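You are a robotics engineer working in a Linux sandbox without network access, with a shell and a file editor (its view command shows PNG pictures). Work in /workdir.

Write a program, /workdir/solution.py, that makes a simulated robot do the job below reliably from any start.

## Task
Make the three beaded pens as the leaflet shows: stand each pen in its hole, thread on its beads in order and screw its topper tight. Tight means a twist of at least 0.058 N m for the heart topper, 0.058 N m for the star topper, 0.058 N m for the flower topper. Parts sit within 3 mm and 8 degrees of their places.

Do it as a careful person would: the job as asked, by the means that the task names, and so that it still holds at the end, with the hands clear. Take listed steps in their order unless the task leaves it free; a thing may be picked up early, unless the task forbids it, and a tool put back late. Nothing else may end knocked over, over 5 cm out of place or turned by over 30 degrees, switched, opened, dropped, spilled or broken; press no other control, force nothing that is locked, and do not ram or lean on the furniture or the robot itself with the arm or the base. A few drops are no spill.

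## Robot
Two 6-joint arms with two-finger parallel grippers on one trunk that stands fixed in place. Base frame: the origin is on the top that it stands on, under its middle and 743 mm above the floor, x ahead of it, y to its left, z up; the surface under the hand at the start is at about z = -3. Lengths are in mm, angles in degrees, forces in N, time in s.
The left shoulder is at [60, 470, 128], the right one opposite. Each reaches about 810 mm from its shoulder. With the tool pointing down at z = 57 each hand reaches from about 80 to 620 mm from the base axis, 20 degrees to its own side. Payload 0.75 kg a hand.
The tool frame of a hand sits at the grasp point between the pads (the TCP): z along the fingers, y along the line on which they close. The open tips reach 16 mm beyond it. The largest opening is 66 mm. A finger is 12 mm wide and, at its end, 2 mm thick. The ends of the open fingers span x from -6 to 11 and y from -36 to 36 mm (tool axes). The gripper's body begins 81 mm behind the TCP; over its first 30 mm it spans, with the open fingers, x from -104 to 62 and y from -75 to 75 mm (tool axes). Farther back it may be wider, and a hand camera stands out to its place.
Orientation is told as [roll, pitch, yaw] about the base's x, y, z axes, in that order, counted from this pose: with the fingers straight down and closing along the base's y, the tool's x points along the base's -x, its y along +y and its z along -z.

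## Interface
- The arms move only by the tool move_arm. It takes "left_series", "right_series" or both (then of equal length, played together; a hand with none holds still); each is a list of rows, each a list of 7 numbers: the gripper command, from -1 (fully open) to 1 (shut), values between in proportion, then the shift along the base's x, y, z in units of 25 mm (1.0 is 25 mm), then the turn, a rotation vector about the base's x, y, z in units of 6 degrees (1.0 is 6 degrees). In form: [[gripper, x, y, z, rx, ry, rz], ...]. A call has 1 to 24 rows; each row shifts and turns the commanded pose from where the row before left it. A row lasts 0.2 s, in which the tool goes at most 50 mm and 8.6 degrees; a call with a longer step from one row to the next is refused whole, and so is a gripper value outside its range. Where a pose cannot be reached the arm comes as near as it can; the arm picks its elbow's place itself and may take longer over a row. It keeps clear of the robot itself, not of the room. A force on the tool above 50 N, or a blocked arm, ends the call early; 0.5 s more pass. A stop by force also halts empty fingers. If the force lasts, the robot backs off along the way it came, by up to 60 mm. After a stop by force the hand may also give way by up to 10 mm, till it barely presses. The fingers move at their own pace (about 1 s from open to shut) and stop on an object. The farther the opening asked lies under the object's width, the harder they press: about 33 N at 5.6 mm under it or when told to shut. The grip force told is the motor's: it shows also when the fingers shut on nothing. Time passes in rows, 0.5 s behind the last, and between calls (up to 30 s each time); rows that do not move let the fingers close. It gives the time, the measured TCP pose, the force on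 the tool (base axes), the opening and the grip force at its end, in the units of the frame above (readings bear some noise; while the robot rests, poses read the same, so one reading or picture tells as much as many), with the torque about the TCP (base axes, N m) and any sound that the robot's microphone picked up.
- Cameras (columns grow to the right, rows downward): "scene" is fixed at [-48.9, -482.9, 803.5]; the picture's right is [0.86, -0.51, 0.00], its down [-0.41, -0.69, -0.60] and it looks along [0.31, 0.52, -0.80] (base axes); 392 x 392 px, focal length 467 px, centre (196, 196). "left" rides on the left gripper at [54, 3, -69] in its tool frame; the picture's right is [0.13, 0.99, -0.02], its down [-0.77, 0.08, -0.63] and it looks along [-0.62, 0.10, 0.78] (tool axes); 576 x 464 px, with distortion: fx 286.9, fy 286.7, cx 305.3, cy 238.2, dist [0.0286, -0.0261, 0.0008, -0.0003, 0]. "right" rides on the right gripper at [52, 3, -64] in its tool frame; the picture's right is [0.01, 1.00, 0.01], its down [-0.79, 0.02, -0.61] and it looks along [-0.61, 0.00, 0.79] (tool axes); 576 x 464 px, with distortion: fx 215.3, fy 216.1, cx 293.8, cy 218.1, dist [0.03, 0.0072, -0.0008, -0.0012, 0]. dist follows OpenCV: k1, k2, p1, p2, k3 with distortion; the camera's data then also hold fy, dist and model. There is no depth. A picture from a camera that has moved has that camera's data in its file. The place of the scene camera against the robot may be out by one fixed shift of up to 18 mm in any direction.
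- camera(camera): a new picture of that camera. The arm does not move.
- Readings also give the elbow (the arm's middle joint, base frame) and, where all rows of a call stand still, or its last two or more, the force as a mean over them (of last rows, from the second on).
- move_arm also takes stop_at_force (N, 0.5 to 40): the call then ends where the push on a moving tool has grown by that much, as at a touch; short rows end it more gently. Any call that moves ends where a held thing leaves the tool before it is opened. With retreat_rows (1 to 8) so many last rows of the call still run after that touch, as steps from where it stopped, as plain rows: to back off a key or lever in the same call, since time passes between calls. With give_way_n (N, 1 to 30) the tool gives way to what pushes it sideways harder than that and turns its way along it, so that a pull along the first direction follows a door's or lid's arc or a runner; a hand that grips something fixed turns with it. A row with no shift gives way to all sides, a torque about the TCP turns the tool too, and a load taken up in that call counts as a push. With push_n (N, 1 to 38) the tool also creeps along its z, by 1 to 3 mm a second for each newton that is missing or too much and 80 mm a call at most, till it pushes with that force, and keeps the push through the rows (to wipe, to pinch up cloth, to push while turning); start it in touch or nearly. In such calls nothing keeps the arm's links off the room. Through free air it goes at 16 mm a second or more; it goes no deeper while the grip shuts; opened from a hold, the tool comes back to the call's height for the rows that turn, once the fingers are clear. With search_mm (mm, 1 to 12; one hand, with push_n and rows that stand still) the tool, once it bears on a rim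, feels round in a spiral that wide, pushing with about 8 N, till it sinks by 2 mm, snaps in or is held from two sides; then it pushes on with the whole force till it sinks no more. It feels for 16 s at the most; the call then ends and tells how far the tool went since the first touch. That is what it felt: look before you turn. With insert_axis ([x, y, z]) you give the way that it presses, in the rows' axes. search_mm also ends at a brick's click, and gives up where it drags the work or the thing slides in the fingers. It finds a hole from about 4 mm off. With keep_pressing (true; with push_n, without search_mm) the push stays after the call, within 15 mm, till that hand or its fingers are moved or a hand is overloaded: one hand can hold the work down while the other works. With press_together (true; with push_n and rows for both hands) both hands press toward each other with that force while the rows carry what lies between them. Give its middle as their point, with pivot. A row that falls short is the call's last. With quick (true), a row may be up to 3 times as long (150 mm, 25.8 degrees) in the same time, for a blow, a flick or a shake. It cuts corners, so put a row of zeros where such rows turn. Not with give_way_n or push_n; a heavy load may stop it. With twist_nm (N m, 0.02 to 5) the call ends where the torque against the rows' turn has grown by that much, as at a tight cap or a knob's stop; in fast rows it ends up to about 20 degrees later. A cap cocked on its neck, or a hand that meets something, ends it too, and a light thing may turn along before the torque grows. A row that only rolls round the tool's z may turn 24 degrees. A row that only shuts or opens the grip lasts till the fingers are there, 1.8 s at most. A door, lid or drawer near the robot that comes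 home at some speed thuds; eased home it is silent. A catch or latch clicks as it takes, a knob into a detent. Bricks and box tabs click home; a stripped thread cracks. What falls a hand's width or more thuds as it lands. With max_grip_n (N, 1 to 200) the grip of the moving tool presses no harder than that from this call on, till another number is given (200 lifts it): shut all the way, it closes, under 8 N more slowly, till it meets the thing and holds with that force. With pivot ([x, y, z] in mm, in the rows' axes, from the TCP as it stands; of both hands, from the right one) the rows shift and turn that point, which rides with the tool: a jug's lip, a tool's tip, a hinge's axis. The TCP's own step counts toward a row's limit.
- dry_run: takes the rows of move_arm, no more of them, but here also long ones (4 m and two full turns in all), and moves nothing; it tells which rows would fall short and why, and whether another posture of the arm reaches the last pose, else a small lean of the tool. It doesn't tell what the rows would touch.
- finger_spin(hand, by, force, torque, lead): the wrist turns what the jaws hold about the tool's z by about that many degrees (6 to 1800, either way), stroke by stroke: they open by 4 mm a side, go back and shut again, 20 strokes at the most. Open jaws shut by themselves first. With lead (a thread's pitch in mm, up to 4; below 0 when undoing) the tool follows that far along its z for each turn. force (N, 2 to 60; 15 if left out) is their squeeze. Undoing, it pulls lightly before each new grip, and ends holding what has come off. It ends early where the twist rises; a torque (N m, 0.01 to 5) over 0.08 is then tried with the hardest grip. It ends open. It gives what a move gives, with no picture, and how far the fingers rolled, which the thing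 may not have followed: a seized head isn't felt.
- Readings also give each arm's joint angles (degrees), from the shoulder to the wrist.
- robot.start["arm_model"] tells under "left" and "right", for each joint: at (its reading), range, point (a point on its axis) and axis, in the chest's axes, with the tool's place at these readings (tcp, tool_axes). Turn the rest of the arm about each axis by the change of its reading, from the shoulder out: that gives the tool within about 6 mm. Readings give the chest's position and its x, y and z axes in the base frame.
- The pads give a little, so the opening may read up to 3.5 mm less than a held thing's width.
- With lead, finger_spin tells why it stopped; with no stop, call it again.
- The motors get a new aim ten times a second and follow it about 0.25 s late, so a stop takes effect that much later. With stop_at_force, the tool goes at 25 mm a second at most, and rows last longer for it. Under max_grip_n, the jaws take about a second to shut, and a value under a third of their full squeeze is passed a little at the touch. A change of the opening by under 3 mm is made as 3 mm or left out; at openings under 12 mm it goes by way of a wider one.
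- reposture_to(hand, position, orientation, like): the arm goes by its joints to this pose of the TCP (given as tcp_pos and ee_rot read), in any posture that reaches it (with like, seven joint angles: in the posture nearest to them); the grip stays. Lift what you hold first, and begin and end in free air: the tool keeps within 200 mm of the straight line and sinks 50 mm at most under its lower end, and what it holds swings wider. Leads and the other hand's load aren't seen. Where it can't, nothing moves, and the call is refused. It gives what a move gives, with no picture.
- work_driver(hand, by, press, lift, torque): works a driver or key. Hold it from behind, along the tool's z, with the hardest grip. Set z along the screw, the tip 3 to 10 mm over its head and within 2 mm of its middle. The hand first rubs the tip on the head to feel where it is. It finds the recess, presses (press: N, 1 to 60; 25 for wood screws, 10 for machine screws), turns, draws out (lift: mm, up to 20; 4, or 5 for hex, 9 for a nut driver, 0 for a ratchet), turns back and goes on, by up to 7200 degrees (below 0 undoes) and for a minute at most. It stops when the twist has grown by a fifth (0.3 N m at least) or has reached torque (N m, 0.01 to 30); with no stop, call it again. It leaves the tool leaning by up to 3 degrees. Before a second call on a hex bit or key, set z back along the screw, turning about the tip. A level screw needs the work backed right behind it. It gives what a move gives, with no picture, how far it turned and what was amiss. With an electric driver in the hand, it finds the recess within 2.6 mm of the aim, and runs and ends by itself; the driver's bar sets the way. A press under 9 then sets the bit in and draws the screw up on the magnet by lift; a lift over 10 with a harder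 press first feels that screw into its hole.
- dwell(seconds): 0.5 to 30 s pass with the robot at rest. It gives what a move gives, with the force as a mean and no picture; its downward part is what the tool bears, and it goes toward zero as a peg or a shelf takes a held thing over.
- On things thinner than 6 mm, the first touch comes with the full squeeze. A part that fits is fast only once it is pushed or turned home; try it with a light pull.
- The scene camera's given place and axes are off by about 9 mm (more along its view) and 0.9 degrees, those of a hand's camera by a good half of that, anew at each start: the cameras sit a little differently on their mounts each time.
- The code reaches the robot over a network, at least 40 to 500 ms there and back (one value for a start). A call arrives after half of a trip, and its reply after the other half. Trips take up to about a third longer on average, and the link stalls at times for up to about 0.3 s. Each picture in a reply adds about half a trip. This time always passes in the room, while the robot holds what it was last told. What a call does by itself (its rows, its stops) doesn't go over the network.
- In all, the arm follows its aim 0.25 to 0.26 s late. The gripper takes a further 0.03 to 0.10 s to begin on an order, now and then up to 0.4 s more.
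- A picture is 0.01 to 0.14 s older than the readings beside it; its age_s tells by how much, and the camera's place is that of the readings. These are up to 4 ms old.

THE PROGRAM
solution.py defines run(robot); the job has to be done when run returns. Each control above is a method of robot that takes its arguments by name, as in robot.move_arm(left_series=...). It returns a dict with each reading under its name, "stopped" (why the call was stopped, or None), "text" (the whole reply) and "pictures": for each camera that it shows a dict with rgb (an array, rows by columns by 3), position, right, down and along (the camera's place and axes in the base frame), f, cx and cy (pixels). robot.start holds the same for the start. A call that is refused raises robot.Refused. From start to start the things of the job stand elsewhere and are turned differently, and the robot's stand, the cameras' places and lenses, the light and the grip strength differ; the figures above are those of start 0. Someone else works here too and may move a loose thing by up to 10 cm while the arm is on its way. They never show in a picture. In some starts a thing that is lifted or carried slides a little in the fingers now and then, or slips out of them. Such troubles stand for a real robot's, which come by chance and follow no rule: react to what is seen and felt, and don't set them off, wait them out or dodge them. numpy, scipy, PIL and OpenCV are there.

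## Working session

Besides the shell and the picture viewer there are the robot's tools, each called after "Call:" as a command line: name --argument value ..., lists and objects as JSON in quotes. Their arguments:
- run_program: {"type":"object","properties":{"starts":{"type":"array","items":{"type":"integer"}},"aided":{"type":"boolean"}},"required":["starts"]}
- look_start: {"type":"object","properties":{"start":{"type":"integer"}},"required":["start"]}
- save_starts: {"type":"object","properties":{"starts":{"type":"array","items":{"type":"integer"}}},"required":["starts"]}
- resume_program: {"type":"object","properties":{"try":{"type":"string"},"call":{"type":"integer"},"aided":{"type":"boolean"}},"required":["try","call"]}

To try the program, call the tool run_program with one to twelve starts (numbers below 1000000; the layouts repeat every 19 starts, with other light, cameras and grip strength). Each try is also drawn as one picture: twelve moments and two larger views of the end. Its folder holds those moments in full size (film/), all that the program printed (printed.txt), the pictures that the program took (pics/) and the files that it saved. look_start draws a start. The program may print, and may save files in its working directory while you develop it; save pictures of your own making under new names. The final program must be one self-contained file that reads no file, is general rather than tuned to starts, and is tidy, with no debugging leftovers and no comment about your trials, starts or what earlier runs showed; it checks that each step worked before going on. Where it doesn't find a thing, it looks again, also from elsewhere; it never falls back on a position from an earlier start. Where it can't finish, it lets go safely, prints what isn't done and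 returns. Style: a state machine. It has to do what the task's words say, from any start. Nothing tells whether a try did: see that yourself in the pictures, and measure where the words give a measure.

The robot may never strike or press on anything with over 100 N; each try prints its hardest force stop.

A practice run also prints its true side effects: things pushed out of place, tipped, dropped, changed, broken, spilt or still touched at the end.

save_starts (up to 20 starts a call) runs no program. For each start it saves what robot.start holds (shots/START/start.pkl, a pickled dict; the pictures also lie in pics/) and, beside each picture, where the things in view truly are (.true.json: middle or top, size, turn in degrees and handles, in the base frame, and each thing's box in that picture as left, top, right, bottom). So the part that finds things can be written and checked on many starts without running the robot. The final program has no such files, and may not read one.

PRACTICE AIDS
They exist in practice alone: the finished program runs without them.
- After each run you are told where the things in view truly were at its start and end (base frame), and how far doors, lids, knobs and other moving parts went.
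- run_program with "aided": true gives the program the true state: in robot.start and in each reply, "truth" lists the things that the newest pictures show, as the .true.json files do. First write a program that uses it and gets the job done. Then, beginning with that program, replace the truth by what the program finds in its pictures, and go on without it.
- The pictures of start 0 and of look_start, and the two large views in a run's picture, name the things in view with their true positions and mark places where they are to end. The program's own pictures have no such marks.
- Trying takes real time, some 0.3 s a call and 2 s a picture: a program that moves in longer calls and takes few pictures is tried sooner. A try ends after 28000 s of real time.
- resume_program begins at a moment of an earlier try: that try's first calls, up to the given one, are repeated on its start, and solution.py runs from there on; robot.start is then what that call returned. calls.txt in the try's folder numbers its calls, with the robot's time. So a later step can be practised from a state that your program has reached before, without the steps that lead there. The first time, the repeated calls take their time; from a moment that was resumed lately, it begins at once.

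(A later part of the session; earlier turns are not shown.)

View /workdir/tmp/m.png

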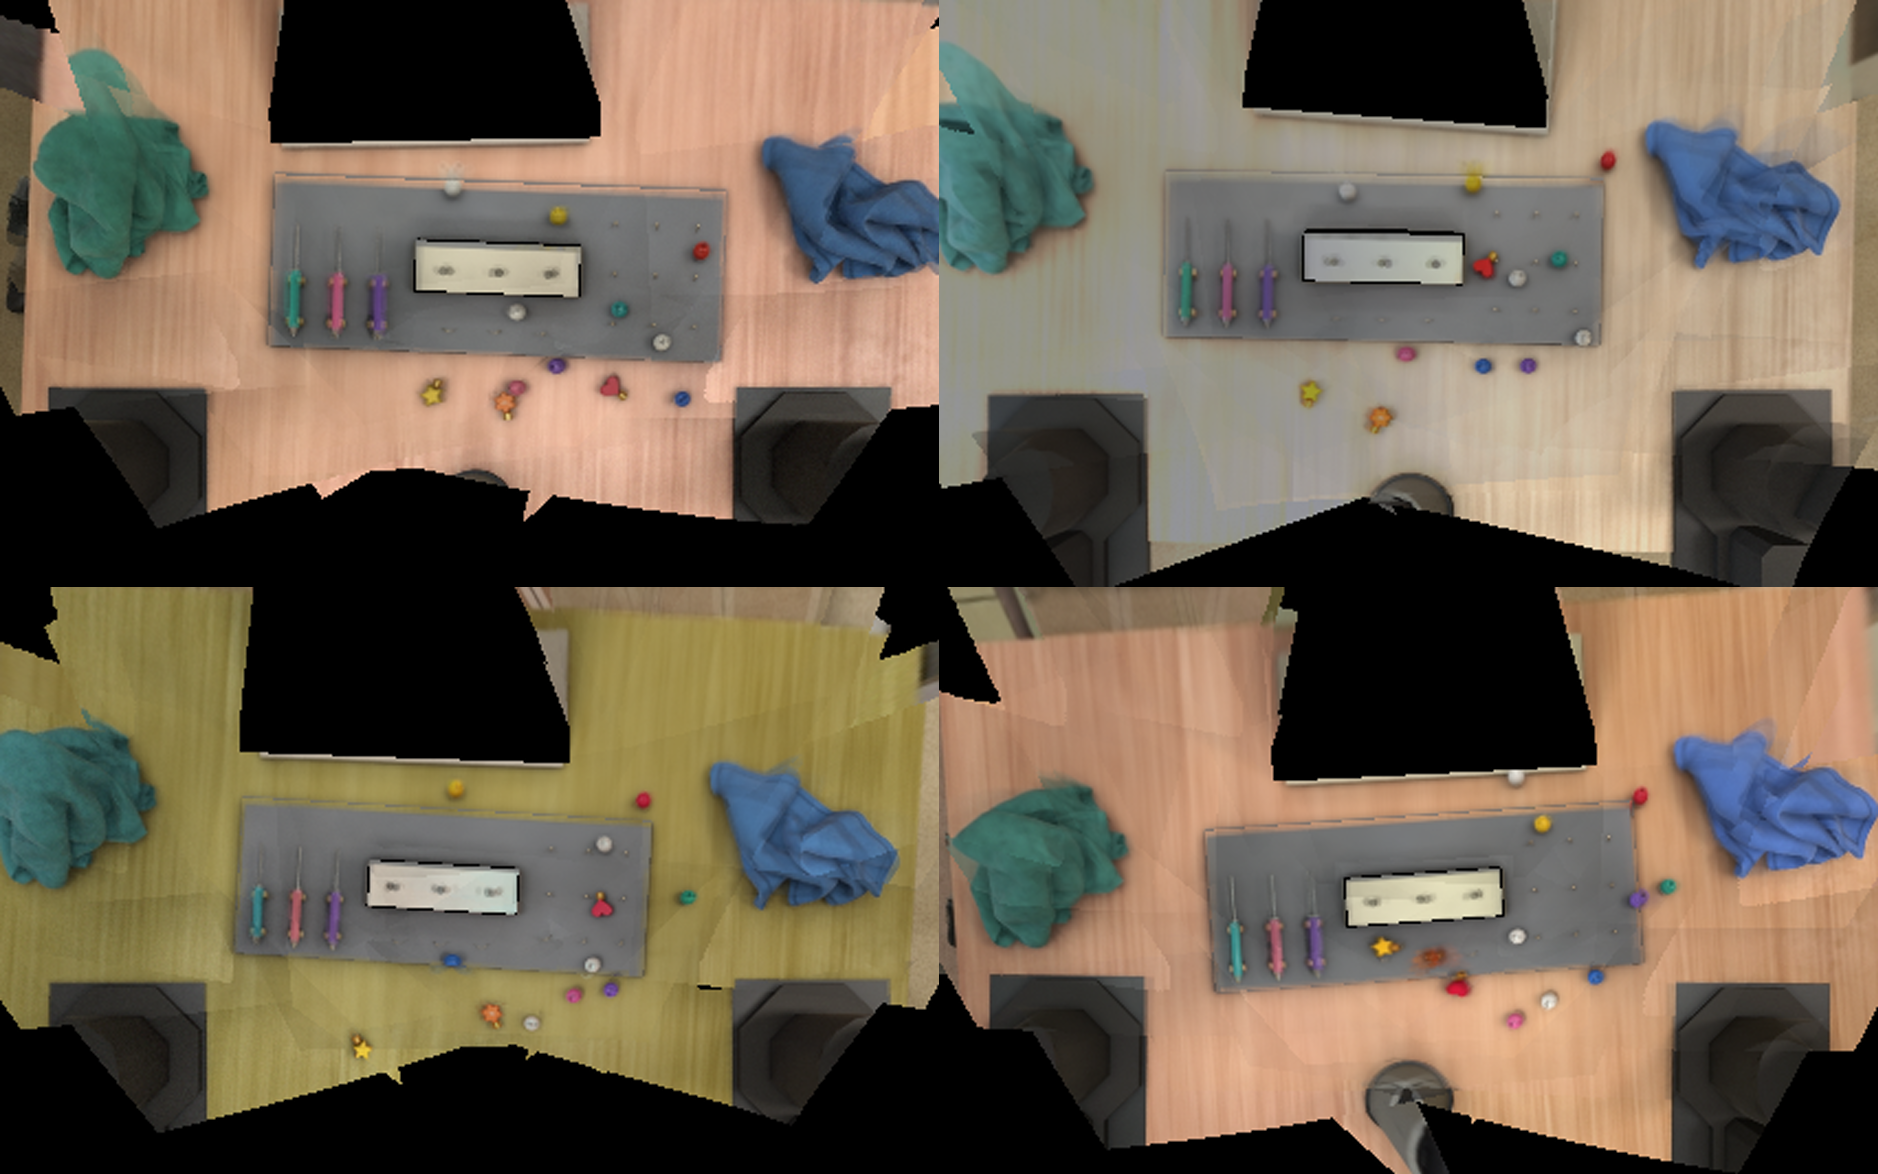

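```bash
cd /workdir && ls && ls src exp tools tmp | head -120 && wc -l src/*.py
```

```text
exp
pics
runs
shots
solution.py
src
start0
tmp
tools
exp:
base.py
e1.py
e2.py
e3.py
e4.py
e5.py
e6.py
e7.py
e8.py
e9.py
kin.py
lab.py
proxy.py
survey.py

src:
00_head.py
05_colours.py
10_arm.py
20_camera.py
30_fit.py
40_kit.py
45_leaflet.py
50_parts.py
60_room.py

tmp:
a.py
cols.pkl
l.png
m.png
m2.png
p1.txt
p2.txt
s0.png
scenes0.png
scenes1.png
sv_0.pkl
sv_1.pkl
sv_10.pkl
sv_11.pkl
sv_12.pkl
sv_13.pkl
sv_14.pkl
sv_15.pkl
sv_16.pkl
sv_17.pkl
sv_18.pkl
sv_2.pkl
sv_3.pkl
sv_4.pkl
sv_5.pkl
sv_6.pkl
sv_7.pkl
sv_8.pkl
sv_9.pkl
truths.pkl

tools:
dev.py
kinfit.py
mont.py
prep.py
servo.py
servo2.py
sfm.py
  123 src/00_head.py
   37 src/05_colours.py
  236 src/10_arm.py
  243 src/20_camera.py
  142 src/30_fit.py
  118 src/40_kit.py
   29 src/45_leaflet.py
  210 src/50_parts.py
   95 src/60_room.py
 1233 total
```

```bash
cd /workdir && cat src/00_head.py src/05_colours.py src/10_arm.py
```

```text
"""Makes the three beaded pens that the leaflet shows.

The arms first calibrate themselves from their own pictures. After that every part is
found, taken, checked in the fingers, fitted and checked again by a state machine (Job).
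Lengths are in mm, angles in radians unless a name says otherwise, poses are 4x4 matrices.
"""
import itertools
from typing import NamedTuple

import cv2
import numpy as np
from scipy import ndimage, sparse
from scipy.optimize import least_squares, linear_sum_assignment
from scipy.sparse.csgraph import connected_components
from scipy.spatial.distance import cdist
from scipy.spatial.transform import Rotation

DEG = np.pi / 180
EX, EY, EZ = np.eye(3)
SIDES = ("left", "right")


class Setback(Exception):
    """A step did not work out; the state machine decides what to do next."""


# --------------------------------------------------------------------------- geometry

def norm(v):
    return np.linalg.norm(v, axis=-1)


def unit(v):
    v = np.asarray(v, float)
    return v / np.maximum(norm(v), 1e-12)[..., None]


def dot(a, b):
    return np.sum(np.multiply(a, b), axis=-1)


def angle_between(a, b):
    return np.arccos(np.clip(dot(unit(a), unit(b)), -1, 1))


def across(v, axis):
    """The part of v at right angles to the unit vector axis."""
    return v - dot(v, axis)[..., None] * axis


def turn(vector):
    return Rotation.from_rotvec(vector).as_matrix()


def turn_vector(matrix):
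    return Rotation.from_matrix(matrix).as_rotvec()


def swing(a, b):
    """The smallest rotation that takes direction a to direction b."""
    axis = np.cross(a, b)
    if norm(axis) < 1e-9:
        axis = np.cross(a, [0.6, 0.8, 0.1])
    return turn(unit(axis) * angle_between(a, b))


def about(axis, angle):
    """Rotations about coordinate axis 0, 1 or 2, for one angle or an array of them."""
    angle = np.asarray(angle, float)
    m = np.zeros(angle.shape + (3, 3))
    i, j = (axis + 1) % 3, (axis + 2) % 3
    m[..., axis, axis] = 1
    m[..., i, i] = m[..., j, j] = np.cos(angle)
    m[..., j, i] = np.sin(angle)
    m[..., i, j] = -np.sin(angle)
    return m


def skew(v):
    return np.cross(np.eye(3), np.asarray(v)[..., None, :])


def transposed(m):
    return np.swapaxes(m, -1, -2)


def pose(rotation=np.eye(3), place=np.zeros(3)):
    rotation, place = np.asarray(rotation, float), np.asarray(place, float)
    t = np.zeros(np.broadcast_shapes(rotation.shape[:-2], place.shape[:-1]) + (4, 4))
    t[..., :3, :3], t[..., :3, 3], t[..., 3, 3] = rotation, place, 1
    return t


def inverse(t):
    back = transposed(t[..., :3, :3])
    return pose(back, -(back @ t[..., :3, 3:])[..., 0])


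def shifted(t, by):
    return pose(t[..., :3, :3], t[..., :3, 3] + by)


def apply(t, points):
    """Points moved by one pose."""
    return np.asarray(points, float) @ t[:3, :3].T + t[:3, 3]


def ring(count):
    angles = np.arange(count) * 2 * np.pi / count
    return np.stack([np.cos(angles), np.sin(angles), 0 * angles], -1)


def ball_row(start, end, radius, count):
    """Balls along a line, as rows of x, y, z and radius."""
    return np.c_[np.linspace(start, end, count), np.full(count, radius)]


def moved_balls(frames, balls):
    """Balls moved by one pose or by each of several."""
    centres = balls[:, :3] @ transposed(frames[..., :3, :3]) + frames[..., None, :3, 3]
    return np.concatenate([centres, np.broadcast_to(balls[:, 3:], centres.shape[:-1] + (1,))], -1)


# --------------------------------------------------------------------------- colours

# Hue and its tolerance in degrees, least and most saturation, and least brightness of each
# paint, in a picture that shows the board as a middle grey.
PAINTS = {
    "any": (0, 999, -1, 2, -1),
    "white": (0, 999, -1, 0.22, 0.22),
    "red": (357, 19, 0.58, 2, 0.10),
    "pink": (334, 28, 0.28, 0.68, 0.14),
    "purple": (270, 30, 0.22, 2, 0.12),
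    "blue": (217, 20, 0.33, 2, 0.12),
    "teal": (168, 32, 0.30, 2, 0.10),
    "yellow": (50, 19, 0.50, 2, 0.14),
    "orange": (22, 15, 0.50, 2, 0.14),
    "brass": (38, 22, 0.48, 2, 0.14),
}
PAINT = {name: index for index, name in enumerate(PAINTS)}
WOODY_PAINTS = [PAINT["yellow"], PAINT["orange"], PAINT["brass"]]


def ramp(value, middle, width):
    return np.clip((value - middle) / width + 0.5, 0, 1)


def hsv(colours):
    flat = np.asarray(colours, np.float32).reshape(1, -1, 3)
    return np.moveaxis(cv2.cvtColor(flat, cv2.COLOR_RGB2HSV).reshape(np.shape(colours)), -1, 0)


def likeness(colours, paints):
    """How well colours suit rows of a palette, from 0 to 1."""
    hue, saturation, value = hsv(colours)
    middle, tolerance, pale, rich, dark = np.moveaxis(paints, -1, 0)
    return (ramp(tolerance, np.abs((hue - middle + 180) % 360 - 180), 10) * ramp(value, dark, 0.08)
            * ramp(saturation, pale, 0.14) * ramp(rich, saturation, 0.1))


# --------------------------------------------------------------------------- arms

TOOL_DOWN = np.diag([-1.0, 1.0, -1.0])
WRIST_TO_TOOL = np.array([[0, 0, 1], [0, 1, 0], [-1, 0, 0.0]])
MOVING_JOINTS = [0, 1, 3, 4, 5, 6]
FULL_OPENING = 66.0
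FINGER_TIP = 16.3
# Sections of a finger: z, least and most x, inner and outer y beyond half the opening.
FINGER_SECTIONS = np.array([[FINGER_TIP, -2, 8, 0, 2], [0, -8.5, 11.5, 0.5, 10], [-35, -23, 20, 3, 25],
                            [-55, -30, 31, 5, 29], [-68, -30, 31, 5, 29]])
FINGER = np.array([[x, y, row[0]] for row in FINGER_SECTIONS for x in row[1:3] for y in row[3:]])
CARRIAGE = np.array(list(itertools.product((-30, 31), (12, 50), (-52, -72))))


def tool_axes(heading, pitch, lean=0.0):
    """Fingers down, then pitched ahead, leaned to the left and turned to a heading."""
    return about(2, heading) @ about(0, lean) @ about(1, -np.asarray(pitch)) @ TOOL_DOWN


class Linkage:
    """Geometry of one arm, with its elbow up and its wrist bent downward."""

    def __init__(self, model, chest):
        at = np.radians(model["at"])[MOVING_JOINTS]
        points = np.array(model["point"])[MOVING_JOINTS]
        mirror = np.sign(model["axis"][0][2])
        self.signs = np.array([mirror, 1, 1, mirror, 1, mirror])
        self.shoulder = points[1] + chest
        upper = points[2] - points[1]
        self.crank = np.arctan2(norm(upper[:2]), upper[2]) - at[1]
        self.upper, self.fore = norm(upper), norm(points[4] - points[2])
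        self.hand = norm(model["tcp"] - points[4])
        self.low, self.high = np.radians(model["range"])[MOVING_JOINTS].T
        self.low[2] = self.crank
        self.low[4] = 8 * DEG

    def chain(self, q):
        """Elbow, wrist and tool pose for joint angles q."""
        q = np.moveaxis(q * self.signs, -1, 0)
        waist = about(2, q[0])
        elbow = self.shoulder + (waist @ about(1, q[1] + self.crank))[..., 2] * self.upper
        forearm = waist @ about(1, q[1] + q[2] - np.pi / 2)
        wrist = elbow + forearm[..., 0] * self.fore
        axes = forearm @ about(0, q[3]) @ about(1, q[4]) @ about(0, q[5]) @ WRIST_TO_TOOL
        return elbow, wrist, pose(axes, wrist + axes[..., 2] * self.hand)

    def forward(self, q):
        return self.chain(q)[2]

    def solve(self, t):
        """Joint angles for tool poses; NaN beyond the arm's reach."""
        w = t[..., :3, 3] - t[..., :3, 2] * self.hand - self.shoulder
        waist, span = np.arctan2(w[..., 1], w[..., 0]), norm(w)
        a, b = self.upper, self.fore
        with np.errstate(invalid="ignore"):
            lift = np.arccos((a * a + span * span - b * b) / (2 * a * span))
            elbow = np.arccos((span * span - a * a - b * b) / (2 * a * b)) + self.crank
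        shoulder = np.arctan2(norm(w[..., :2]), w[..., 2]) - lift - self.crank
        forearm = about(2, waist) @ about(1, shoulder + elbow - np.pi / 2)
        m = transposed(forearm) @ t[..., :3, :3] @ WRIST_TO_TOOL.T
        return self.signs * np.stack([waist, shoulder, elbow, np.arctan2(m[..., 1, 0], -m[..., 2, 0]),
                                      np.arccos(np.clip(m[..., 0, 0], -1, 1)),
                                      np.arctan2(m[..., 0, 1], m[..., 0, 2])], -1)

    def softness(self, q):
        """How far each joint sags under the arm's weight, and how far friction holds it back."""
        elbow, wrist, tool = self.chain(q)
        out = unit(np.append((wrist - self.shoulder)[:2], 0))
        hand = wrist + 100 * tool[:3, 2] - 10 * tool[:3, 0]
        load = 9.81e-3 * (0.85 * elbow + 0.55 * wrist + 0.62 * hand - 2.02 * self.shoulder) @ out
        step = np.eye(6)[3:5] * 1e-3
        rise = (self.forward(q + step) - tool)[:, 2] @ [-10, 0, -100, 1] / 1e-3
        wrist_load = -9.81e-3 * 0.63 * rise
        sag = [0, 0.17 * load + 0.15, 0.39, 0.6 * wrist_load[0], 0.25 * wrist_load[1], 0]
        drag = [0.15, 0.52 + 0.085 * abs(load), 0.46, 0.15, 0.2, 0.18]
        return np.radians(sag), np.radians(drag)


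class Arm:
    """One arm, moved in true poses: joint offsets, sag and friction are made up for."""

    def __init__(self, robot, side):
        self.robot, self.side = robot, side
        self.outward = 1 if side == "left" else -1
        self.links = Linkage(robot.start["arm_model"][side], np.array(robot.start["chest position"]))
        self.offsets = np.zeros(6)
        self.mount, self.base = np.eye(4), np.eye(4)
        self.reading = robot.start
        self.aim = self.read_pose()
        self.aim_known = False
        self.heading = np.zeros(6)
        self.grip = -1.0
        self.gains = np.full(3, 1 / 200, np.float32)
        self.palette = np.array(list(PAINTS.values()), np.float32)
        self.lens = robot.start["pictures"][side]
        self.bracket = inverse(self.aim) @ camera_pose(self.lens)
        self.rest = self.solve(pose(TOOL_DOWN, [250, 380 * self.outward, 280]))

    def read(self, name):
        return np.array(self.reading[f"{self.side}_{name}"], float)

    def read_pose(self):
        axes = Rotation.from_euler("xyz", self.read("ee_rot"), degrees=True).as_matrix()
        return pose(axes @ TOOL_DOWN, self.read("tcp_pos"))

    def read_joints(self):
        return np.radians(self.read("joint angles"))[MOVING_JOINTS]

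    def correction(self, read_joints):
        """The motion that takes a pose as read to where the hand truly is."""
        return self.forward(read_joints + self.offsets) @ inverse(self.links.forward(read_joints))

    def forward(self, q):
        return self.base @ self.links.forward(q)

    @property
    def tool(self):
        return self.correction(self.read_joints()) @ self.read_pose()

    @property
    def joints(self):
        coarse, fine = self.read_joints() + self.offsets, self.solve(self.tool, -np.pi)
        return fine if np.all(np.abs(fine - coarse) < 0.5 * DEG) else coarse

    @property
    def opening(self):
        return float(self.read("gripper_width"))

    @property
    def eye(self):
        """The camera's pose in the tool frame."""
        return self.bracket @ self.mount

    def solve(self, tool, margin=4 * DEG):
        """True joint angles for true tool poses; NaN where a joint would near its stop."""
        q = self.links.solve(inverse(self.base) @ tool)
        read = q - self.offsets
        inside = np.all((read > self.links.low + margin) & (read < self.links.high - margin), -1)
        return np.where(inside[..., None], q, np.nan)

    def raised(self, q, height, back=0.0):
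        """The posture q drawn back toward the shoulder and lifted to at least a height."""
        tool = self.forward(q)
        inward = unit(across(self.links.shoulder - tool[:3, 3], EZ))
        lift = EZ * max(height - tool[2, 3], 0)
        for tilt in np.arange(0, 61, 5) * DEG:
            found = self.solve(pose(turn(np.cross(EZ, inward) * tilt) @ tool[:3, :3],
                                    tool[:3, 3] + lift + inward * back))
            if np.abs(found - q).max() < 2:
                return found
        return q

    def look(self):
        return View(self.robot.camera(camera=self.side)["pictures"][self.side], self)

    def set_aim(self, q):
        """Goes to q by an absolute order, after which the commanded pose is known."""
        order = q - self.offsets - self.links.softness(q)[0]
        aim = self.links.forward(order)
        angles = Rotation.from_matrix(aim[:3, :3] @ TOOL_DOWN).as_euler("xyz", degrees=True)
        self.reading = self.robot.reposture_to(
            hand=self.side, position=aim[:3, 3].tolist(), orientation=angles.tolist(),
            like=np.insert(np.degrees(order), 2, 0).tolist())
        self.aim, self.aim_known, self.heading = aim, not self.reading["stopped"], np.zeros(6)

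    def send(self, aims, **options):
        """Plays commanded poses, one a row. Returns why the robot stopped, or None."""
        rows, last = [], self.aim
        for aim in aims:
            shift = aim[:3, 3] - last[:3, 3]
            twist = np.degrees(turn_vector(aim[:3, :3] @ last[:3, :3].T))
            parts = int(max(norm(shift) / 49, norm(twist) / 8.4)) + 1
            rows += [[self.grip, *(shift / 25 / parts).tolist(), *(twist / 6 / parts).tolist()]] * parts
            last = aim
        calls = -(-len(rows) // 24)
        size = -(-len(rows) // calls)
        for first in range(0, len(rows), size):
            self.reading = self.robot.move_arm(**{f"{self.side}_series": rows[first:first + size]}, **options)
            if self.reading["stopped"]:
                self.aim, self.aim_known = self.read_pose(), False
                return self.reading["stopped"]
        self.aim = last
        return None

    def follow(self, path, **options):
        """Goes along true joint angles, one a row, each joint led by its friction."""
        aims = []
        for before, q in zip(path, path[1:]):
            self.heading = np.clip(self.heading + (q - before) / (0.08 * DEG), -1, 1)
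            sag, drag = self.links.softness(q)
            aims.append(self.links.forward(q - self.offsets - sag + drag * self.heading))
        return self.send(aims, **options)

    def paced(self, corners, speed):
        """Rows along a joint path that start and end softly; speed is in mm a row."""
        corners = np.asarray(corners)
        fine = np.concatenate([np.linspace(a, b, 12, endpoint=False) for a, b in zip(corners, corners[1:])]
                              + [corners[-1:]])
        tools = self.links.forward(fine)
        steps = np.maximum.reduce([
            norm(np.diff(tools[:, :3, 3], axis=0)),
            norm(turn_vector(tools[1:, :3, :3] @ transposed(tools[:-1, :3, :3]))) * 5.5 / DEG,
            np.abs(np.diff(fine, axis=0)).max(1) * 4 / DEG])
        along = np.append(0, np.cumsum(steps + 1e-9))
        marks, step = [0.0], 0.0
        while marks[-1] < along[-1]:
            left = along[-1] - marks[-1]
            step = min(speed, step + 14, max(0.55 * left, 0.6))
            marks.append(along[-1] if left < step + 0.2 else marks[-1] + step)
        return np.stack([np.interp(marks, along, joint) for joint in fine.T], -1)

    def move(self, corners, speed=38, **options):
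        """Goes to each of some postures in turn, slowing down at each."""
        corners = [self.joints, *corners]
        legs = [self.paced(leg, speed)[1:] for leg in zip(corners, corners[1:])]
        return self.follow(np.concatenate([corners[:1], *legs]), **options)

    def line(self, start, end):
        """Postures along a straight line between two tool poses."""
        shares = np.linspace(0, 1, 9)[:, None]
        twist = turn_vector(end[:3, :3] @ start[:3, :3].T)
        return self.solve(pose(turn(shares * twist) @ start[:3, :3],
                               start[:3, 3] + shares * (end[:3, 3] - start[:3, 3])), 1 * DEG)

    def slide(self, end, speed=6, **options):
        """Moves the tool in a straight line."""
        path = self.line(self.tool, end)
        if not np.abs(np.diff(path, axis=0)).max() < 1:
            raise Setback(f"the {self.side} arm cannot reach there")
        return self.follow(self.paced(path, speed), **options)

    def open(self, width=FULL_OPENING, rows=1, **options):
        self.grip = float(np.clip(1 - 2 * width / FULL_OPENING, -1, 1))
        return self.send([self.aim] * rows, **options)
```

```bash
cd /workdir && cat src/20_camera.py src/30_fit.py
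```

```text
# --------------------------------------------------------------------------- cameras

def camera_pose(picture):
    axes = np.array([picture["right"], picture["down"], picture["along"]], float).T
    return pose(Rotation.from_matrix(axes).as_matrix(), picture["position"])


class View:
    """A hand camera's picture with the true pose of the camera and of the tool."""

    def __init__(self, picture, arm):
        self.arm, self.opening = arm, arm.opening
        self.rgb = np.ascontiguousarray(picture["rgb"], np.uint8)
        self.focal = np.array([picture["f"], picture.get("fy", picture["f"])])
        self.centre = np.array([picture["cx"], picture["cy"]]) - 0.5
        self.distortion = np.array(picture.get("dist", np.zeros(5)), float)
        self.read_joints, self.read_pose = arm.read_joints(), camera_pose(picture)
        self.hiding = Room()
        self.locate()

    def locate(self):
        arm = self.arm
        self.pose = arm.correction(self.read_joints) @ self.read_pose @ arm.mount
        self.tool = self.pose @ inverse(arm.eye)
        self.place, self.clear = self.pose[:3, 3], None

    def distort(self, flat):
        k1, k2, p1, p2, k3 = self.distortion
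        x, y = flat[..., 0], flat[..., 1]
        r = np.minimum(x * x + y * y, 4.0)
        bend = np.stack([2 * p1 * x * y + p2 * (r + 2 * x * x), p1 * (r + 2 * y * y) + 2 * p2 * x * y], -1)
        return flat * (1 + r * (k1 + r * (k2 + r * k3)))[..., None] + bend * (r < 4)[..., None]

    def flatten(self, pixels):
        """Pixels as points of the undistorted plane at unit distance."""
        seen = (np.asarray(pixels, float) - self.centre) / self.focal
        flat = seen
        for _ in range(12):
            flat = flat + 0.8 * (seen - self.distort(flat))
        return flat

    def project(self, points):
        local = (np.asarray(points, float) - self.place) @ self.pose[:3, :3]
        flat = local[..., :2] / np.maximum(local[..., 2:], 1e-3)
        return np.clip(self.distort(np.clip(flat, -20, 20)) * self.focal + self.centre, -1e4, 1e4)

    def rays(self, pixels):
        flat = self.flatten(pixels)
        return unit(np.concatenate([flat, np.ones_like(flat[..., :1])], -1)) @ self.pose[:3, :3].T

    def clear_of_fingers(self, margin):
        """Mask of the pixels that lie more than margin from the hand's own fingers."""
        mask = np.ones(self.rgb.shape[:2], np.uint8)
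        for side, piece in itertools.product((1, -1), (FINGER, CARRIAGE)):
            corners = (piece + EY * self.opening / 2) * [1, side, 1]
            outline = cv2.convexHull(self.project(apply(self.tool, corners)).round().astype(np.int32))
            cv2.fillConvexPoly(mask, outline, 0)
            cv2.polylines(mask, [outline], True, 0, 2 * margin + 1)
        return mask > 0

    def shows(self, pixels):
        """Whether pixels lie within the picture and off the fingers."""
        if self.clear is None:
            self.clear = np.pad(self.clear_of_fingers(3)[2:-2, 2:-2], 2)
        height, width = self.clear.shape
        spots = np.clip(np.round(pixels), 0, [width - 1, height - 1]).astype(int)
        return self.clear[spots[..., 1], spots[..., 0]]

    def sees(self, points):
        """Whether points are in the picture, with no finger, box or ball of self.hiding before them."""
        pixels = self.project(points)
        between = np.abs((points - self.tool[:3, 3]) @ self.tool[:3, 1]) < self.opening / 2 + 1.5
        inside = np.all((pixels > 2) & (pixels < np.array(self.rgb.shape[1::-1]) - 3), -1)
        return (self.shows(pixels) | between & inside) & ~self.hiding.hides(self.place, points)

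    def grain(self, points):
        """The size of a pixel at points."""
        return np.maximum((points - self.place) @ self.pose[:3, 2], 20) / self.focal[0]

    def likeness(self, colours, paints):
        return likeness(colours, self.arm.palette[paints])

    def colours(self, pixels):
        """White-balanced colours at pixels."""
        grid = np.asarray(pixels, np.float32).reshape(-1, np.shape(pixels)[-2], 2)
        seen = cv2.remap(self.rgb, grid, None, cv2.INTER_LINEAR, borderMode=cv2.BORDER_REPLICATE)
        return seen.reshape(np.shape(pixels)[:-1] + (3,)) * self.arm.gains

    def on_plane(self, pixels, point, normal=EZ):
        rays = self.rays(pixels)
        return self.place + rays * ((point - self.place) @ normal / (rays @ normal))[..., None]


def meet(origins, rays, groups=None, weights=1.0):
    """The point nearest to a bundle of rays, or one such point for each group of them."""
    index = np.zeros(len(rays), int) if groups is None else groups
    pull = (np.eye(3) - rays[:, :, None] * rays[:, None, :]) * np.reshape(weights, (-1, 1, 1))
    a, b = np.zeros((index.max() + 1, 3, 3)), np.zeros((index.max() + 1, 3))
    np.add.at(a, index, pull + 1e-8 * np.eye(3))
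    np.add.at(b, index, (pull @ origins[..., None])[..., 0] + 1e-8 * (origins + 300 * rays))
    points = np.linalg.solve(a + 1e-12 * np.eye(3), b[..., None])[..., 0]
    return points[0] if groups is None else points


class Calibration:
    """Bundle adjustment of both arms' joint offsets and camera mounts on natural features."""

    PRIOR = np.tile(np.r_[np.radians([1.5, 0.5, 0.7, 3, 2, 4]),             # joint offsets
                          [5] * 3, [0.5 * DEG] * 3,                         # camera on the hand
                          [2] * 3, [0.3 * DEG] * 3], 2)                     # arm on the table
    READING = np.r_[0.12, 0.12, 0.12, np.radians([0.05, 0.05, 0.05])]
    PIXEL = 0.5

    def __init__(self, arms):
        self.arms, self.views, self.spots, self.looks, self.links = arms, [], [], [], []
        self.values = np.zeros(len(self.PRIOR))
        self.points = np.zeros((0, 3))
        self.spread = np.diag(self.PRIOR ** 2)
        self.sift = cv2.SIFT_create(1500, contrastThreshold=0.02, enable_precise_upscale=True)

    def add(self, view):
        grey = cv2.cvtColor(view.rgb, cv2.COLOR_RGB2GRAY)
        grey = cv2.convertScaleAbs(grey, alpha=230 / max(np.percentile(grey, 98), 60))
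        keys, looks = self.sift.detectAndCompute(grey, view.clear_of_fingers(9).astype(np.uint8))
        if len(keys) < 20:
            return
        spots = view.flatten([key.pt for key in keys])
        looks = np.sqrt(looks / looks.sum(1, keepdims=True))
        starts = np.cumsum([0] + [len(s) for s in self.spots])
        for other, known, known_looks, start in zip(self.views, self.spots, self.looks, starts):
            if view.pose[:3, 2] @ other.pose[:3, 2] > 0.3:
                mine, theirs = self.match(spots, looks, known, known_looks,
                                          other.pose[:3, :3].T @ view.pose[:3, :3])
                self.links.append(np.c_[starts[-1] + mine, start + theirs])
        self.views.append(view)
        self.spots.append(spots)
        self.looks.append(looks)

    @staticmethod
    def match(spots, looks, known, known_looks, expected_turn):
        likeness = looks @ known_looks.T
        rows, best = np.arange(len(looks)), likeness.argmax(1)
        mutual, first = likeness.argmax(0)[best] == rows, likeness[rows, best]
        likeness[rows, best] = 0
        good = rows[mutual & (1 - first < 0.6 * (1 - likeness.max(1)))]
        if len(good) >= 15:
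            essential, agree = cv2.findEssentialMat(spots[good], known[best[good]], np.eye(3),
                                                    cv2.USAC_MAGSAC, 0.999, 0.004)
            if essential is not None and agree.sum() >= 12:
                turns = np.array(cv2.decomposeEssentialMat(essential[:3])[:2])
                if norm(turn_vector(turns @ expected_turn.T)).min() < 14 * DEG:
                    good = good[agree.ravel() > 0]
                    return good, best[good]
        return rows[:0], rows[:0]

    def predicted(self, values):
        """Hands a set of values to the arms and returns the views' poses under them."""
        poses = np.zeros((len(self.views), 4, 4))
        for arm, own in zip(self.arms, values.reshape(2, -1)):
            pivot = pose(place=arm.links.shoulder)
            arm.offsets, arm.mount = own[:6].copy(), pose(turn(own[9:12]), own[6:9])
            arm.base = pivot @ pose(turn(own[15:]), own[12:15]) @ inverse(pivot)
            which = [i for i, view in enumerate(self.views) if view.arm is arm]
            joints = np.array([self.views[i].read_joints for i in which])
            read = np.array([self.views[i].read_pose for i in which])
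            poses[which] = arm.correction(joints) @ read @ arm.mount
        return poses

    @staticmethod
    def difference(a, b):
        return np.c_[a[:, :3, 3] - b[:, :3, 3], turn_vector(a[:, :3, :3] @ transposed(b[:, :3, :3]))].ravel()

    def step(self, poses, points, seen_in, seen_point, spots, softness):
        """One Gauss-Newton step; returns new poses and points and the pixel errors before it."""
        n, m, k = len(poses), len(points), len(self.values)
        focal = np.array([view.focal[0] for view in self.views])[seen_in]
        back = transposed(poses[seen_in, :3, :3])
        away = points[seen_point] - poses[seen_in, :3, 3]
        local = (back @ away[..., None])[..., 0]
        depth = np.maximum(local[:, 2:], 5)
        miss = (local[:, :2] / depth - spots) * focal[:, None]
        weight = (local[:, 2] > 5) / np.hypot(1, norm(miss) / softness) / self.PIXEL
        by_point = np.concatenate([np.eye(2) / depth[..., None], (-local[:, :2] / depth ** 2)[..., None]], 2)
        by_point = by_point @ back * (focal * weight)[:, None, None]
        by_pose = np.concatenate([-by_point, by_point @ skew(away)], 2)
        weighted = (miss * weight[:, None])[..., None]

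        def gathered(blocks, index, count):
            total = np.zeros((count,) + blocks.shape[1:])
            np.add.at(total, index, blocks)
            return total

        def spread_out(blocks):
            rows, columns = np.broadcast_arrays(6 * seen_in[:, None, None] + np.arange(6)[:, None],
                                                3 * seen_point[:, None, None] + np.arange(3))
            return sparse.csr_matrix((blocks.ravel(), (rows.ravel(), columns.ravel())), (6 * n, 3 * m))

        stiffness = gathered(transposed(by_point) @ by_point, seen_point, m)
        give = np.linalg.inv(stiffness * (1 + 1e-6 * np.eye(3)) + 1e-7 * np.eye(3))
        point_pull = gathered(transposed(by_point) @ weighted, seen_point, m).ravel()
        coupling = transposed(by_pose) @ by_point
        joined, eased = spread_out(coupling), spread_out(coupling @ give[seen_point])
        model = self.predicted(self.values)
        slopes = np.stack([self.difference(self.predicted(self.values + e), model)
                           for e in np.eye(k) * 1e-5], 1) / 1e-5
        noise = np.tile(self.READING, n)
        gap = self.difference(poses, model) / noise
        tie = np.c_[np.eye(6 * n), -slopes] / noise[:, None]
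        system, pull = tie.T @ tie, tie.T @ gap
        system[:-k, :-k] += (sparse.block_diag(gathered(transposed(by_pose) @ by_pose, seen_in, n))
                               - eased @ joined.T).toarray()
        pull[:-k] += gathered(transposed(by_pose) @ weighted, seen_in, n).ravel() - eased @ point_pull
        system[-k:, -k:] += np.diag(self.PRIOR ** -2)
        pull[-k:] += self.values / self.PRIOR ** 2
        spread = np.linalg.inv(system)
        change = -spread @ pull
        self.values, self.spread = self.values + change[-k:], spread[-k:, -k:]
        moves = change[:-k].reshape(n, 6)
        points = points - (give @ (point_pull + joined.T @ change[:-k]).reshape(m, 3, 1))[..., 0]
        return pose(turn(moves[:, 3:]) @ poses[:, :3, :3], poses[:, :3, 3] + moves[:, :3]), points, norm(miss)

    def solve(self):
        """Fits the offsets and hands them to the arms and their views."""
        spots, links = np.concatenate(self.spots), np.concatenate(self.links)
        graph = sparse.coo_matrix((np.ones(len(links)), links.T), (len(spots), len(spots)))
        track = connected_components(graph, directed=False)[1]
        seen_in = np.repeat(np.arange(len(self.views)), [len(s) for s in self.spots])
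        keep = np.bincount(track)[track] >= 2
        poses = self.predicted(self.values)
        for softness, limit in ((20, 1e9), (8, 1e9), (3, 12), (1.5, 4), (0.8, 1.5), (0.5, 1.0)):
            spots, seen_in, track = spots[keep], seen_in[keep], np.unique(track[keep], return_inverse=True)[1]
            rays = (poses[seen_in, :3, :3] @ unit(np.c_[spots, np.ones(len(spots))])[..., None])[..., 0]
            points = meet(poses[seen_in, :3, 3], rays, track)
            for _ in range(4):
                poses, points, errors = self.step(poses, points, seen_in, track, spots, softness)
            keep = errors < limit
        self.points = points[np.bincount(track[keep], minlength=len(points)) >= 3]
        self.errors, self.poses = errors, poses
        self.predicted(self.values)
        for view in self.views:
            view.locate()


# --------------------------------------------------------------------------- fitting shapes to pictures

class Outline(NamedTuple):
    """Points on a shape's edges as one camera sees them."""

    points: np.ndarray
    outward: np.ndarray     # normals of the planes in which the camera's rays graze the edges
    seen: np.ndarray
    paints: np.ndarray      # what lies on the inner side

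    @staticmethod
    def of(points, outward, seen=True, paint="any"):
        points, outward = np.broadcast_arrays(points, outward)
        shape = points.shape[:-1]
        return Outline(points, outward, np.broadcast_to(seen, shape), np.full(shape, PAINT[paint]))

    @staticmethod
    def joined(outlines):
        return Outline(*(np.concatenate(field, axis) for field, axis in zip(zip(*outlines), (-2, -2, -1, -1))))

    def placed(self, frames, scale):
        axes = transposed(frames[..., :3, :3])
        return self._replace(points=scale * self.points @ axes + frames[..., None, :3, 3], outward=self.outward @ axes)

    def only(self, which):
        return self._replace(seen=self.seen & which)


def eye_in(frames, scale, view):
    """The camera's place in a shape's own frame and size, shaped to go with rows of points."""
    return (view.place - frames[..., None, :3, 3]) @ frames[..., :3, :3] / scale


def rim(eye, points, tangents, outward, seen=True, paint="any"):
    """Sharp edges; outward only tells which side is the outer one."""
    normals = unit(np.cross(tangents, points - eye))
    return Outline.of(points, normals * np.where(dot(normals, outward) < 0, -1, 1)[..., None], seen, paint)


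def circle(eye, middle, radius, count, outward=0.0, paint="any"):
    spokes = ring(count)
    return rim(eye, middle + radius * spokes, np.cross(EZ, spokes), spokes + outward, True, paint)


def rectangle(eye, half, height, count):
    """A level rectangle, and which of its sides face the camera."""
    sides = np.repeat(ring(4), count, 0)
    tangents = np.cross(EZ, sides)
    points = (sides + tangents * np.tile(np.linspace(-0.94, 0.94, count), 4)[:, None]) * [*half, 0] + height * EZ
    return rim(eye, points, tangents, sides), dot(eye - points, sides) > 0


def flanks(eye, heights, radii, paint="any"):
    """Both flanks of something round the z axis."""
    heights, radii = (np.repeat(column, 2)[:, None] for column in np.broadcast_arrays(heights, radii))
    toward = eye * [1, 1, 0]
    near = np.minimum(radii / norm(toward)[..., None], 0.9)
    outward = unit(toward) * near + np.cross(EZ, unit(toward)) * np.sqrt(1 - near ** 2) * np.resize([1, -1], radii.shape)
    return Outline.of(heights * EZ + radii * outward, outward, near[..., 0] < 0.6, paint)


def nudged(frames, values):
    """Frames shifted and turned in their own axes."""
    return frames @ pose(turn(values[..., 3:6]), values[..., :3])


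def crosses_box(start, ends, half):
    """Whether the lines from start to ends pass through a box round the origin."""
    with np.errstate(divide="ignore", invalid="ignore"):
        a, b = (-half - start) / (ends - start), (half - start) / (ends - start)
    return np.maximum(np.minimum(a, b).max(-1), 0) < np.minimum(np.maximum(a, b).min(-1), 1)


def crosses_balls(start, ends, balls):
    """Whether the lines from start to ends pass through any of some balls on their way."""
    centres, length = balls[:, :3] - start, norm(ends - start)[..., None]
    along = (ends - start) / length @ centres.T
    return np.any((along > 0) & (along < length) & (dot(centres, centres) - along ** 2 < balls[:, 3] ** 2), -1)


def contrast(inner, outer):
    change = inner - outer
    return norm(change - 0.5 * change.mean(-1, keepdims=True))


def edge_offsets(view, pixels, normals, paints, reach):
    """Where along its normal each outline pixel finds an edge, and how clear that edge is."""
    steps = np.arange(-reach - 2, reach + 2.01, 0.5)
    colours = view.colours(pixels[:, None] + normals[:, None] * steps[:, None])
    inner = (colours[:, :-6] + 2 * colours[:, 1:-5] + 2 * colours[:, 2:-4]) / 5
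    outer = (colours[:, 6:] + 2 * colours[:, 5:-1] + 2 * colours[:, 4:-2]) / 5
    strength, offsets = contrast(inner, outer), steps[3:-3]
    suits = view.likeness(inner, paints[:, None])
    score = (np.sqrt(strength) * np.exp(-0.5 * (offsets / reach) ** 2)
             * (0.15 + suits) * (1.5 - view.likeness(outer, paints[:, None])))
    peak = (strength[:, 1:-1] >= strength[:, :-2]) & (strength[:, 1:-1] > strength[:, 2:])
    rows, best = np.arange(len(pixels)), (score[:, 1:-1] * peak).argmax(1) + 1
    before, top, after = (strength[rows, best + k] for k in (-1, 0, 1))
    between = np.clip((after - before) / np.maximum(4 * top - 2 * before - 2 * after, 1e-6), -0.5, 0.5)
    return offsets[best] + 0.5 * between, ramp(top, 0.045, 0.05) * peak.any(1) * (0.3 + 0.7 * suits[rows, best])


class Fit:
    """Fits the free values of outline(values, view) to the edges in some views.

    The values start at zero and are expected within about spread. share tells how much of the
    outline ends on an edge, and doubt how uncertain the values are.
    """

    def __init__(self, views, outline, spread, reaches=(5, 3, 2, 1.5)):
        spread = np.asarray(spread, float)
        self.values, self.share, self.count, self.doubt = np.zeros(len(spread)), 0.0, 0, spread
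        for reach in reaches:
            found = [self.measure(view, outline, spread, reach) for view in views]
            slopes, offsets, clear = (np.concatenate(part) for part in zip(*found))
            if len(offsets) < 6:
                return
            change = np.zeros(len(spread))
            for softness in np.geomspace(1.5 * reach, max(0.35 * reach, 0.7), 5):
                weights = clear / (1 + ((offsets - slopes @ change) / softness) ** 2) ** 2
                system = slopes.T * weights @ slopes + np.eye(len(spread))
                change = np.linalg.solve(system, slopes.T * weights @ offsets - self.values / spread)
            self.values = self.values + change * spread
            agreeing = clear * (np.abs(offsets - slopes @ change) < 1.0)
            self.share, self.count = agreeing.mean(), agreeing.sum()
            self.doubt = np.sqrt(np.diag(np.linalg.inv(system))) * spread

    def measure(self, view, outline, spread, reach):
        points, outward, seen, paints = outline(self.values, view)
        seen = seen & view.sees(points)
        if not seen.any():
            return np.zeros((0, len(spread))), np.zeros(0), np.zeros(0)
        points, outward = points[seen], outward[seen]
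        pixels = view.project(points)
        along = unit(view.project(points + 0.05 * unit(np.cross(outward, points - view.place))) - pixels)
        normals = unit(across(view.project(points + 0.05 * outward) - pixels, along))
        moved = [outline(self.values + step, view).points[seen] for step in np.diag(spread) * 1e-4]
        slopes = dot(view.project(np.array(moved)) - pixels, normals).T / 1e-4
        offsets, clear = edge_offsets(view, pixels, normals, paints[seen], reach)
        return slopes, offsets, clear
```

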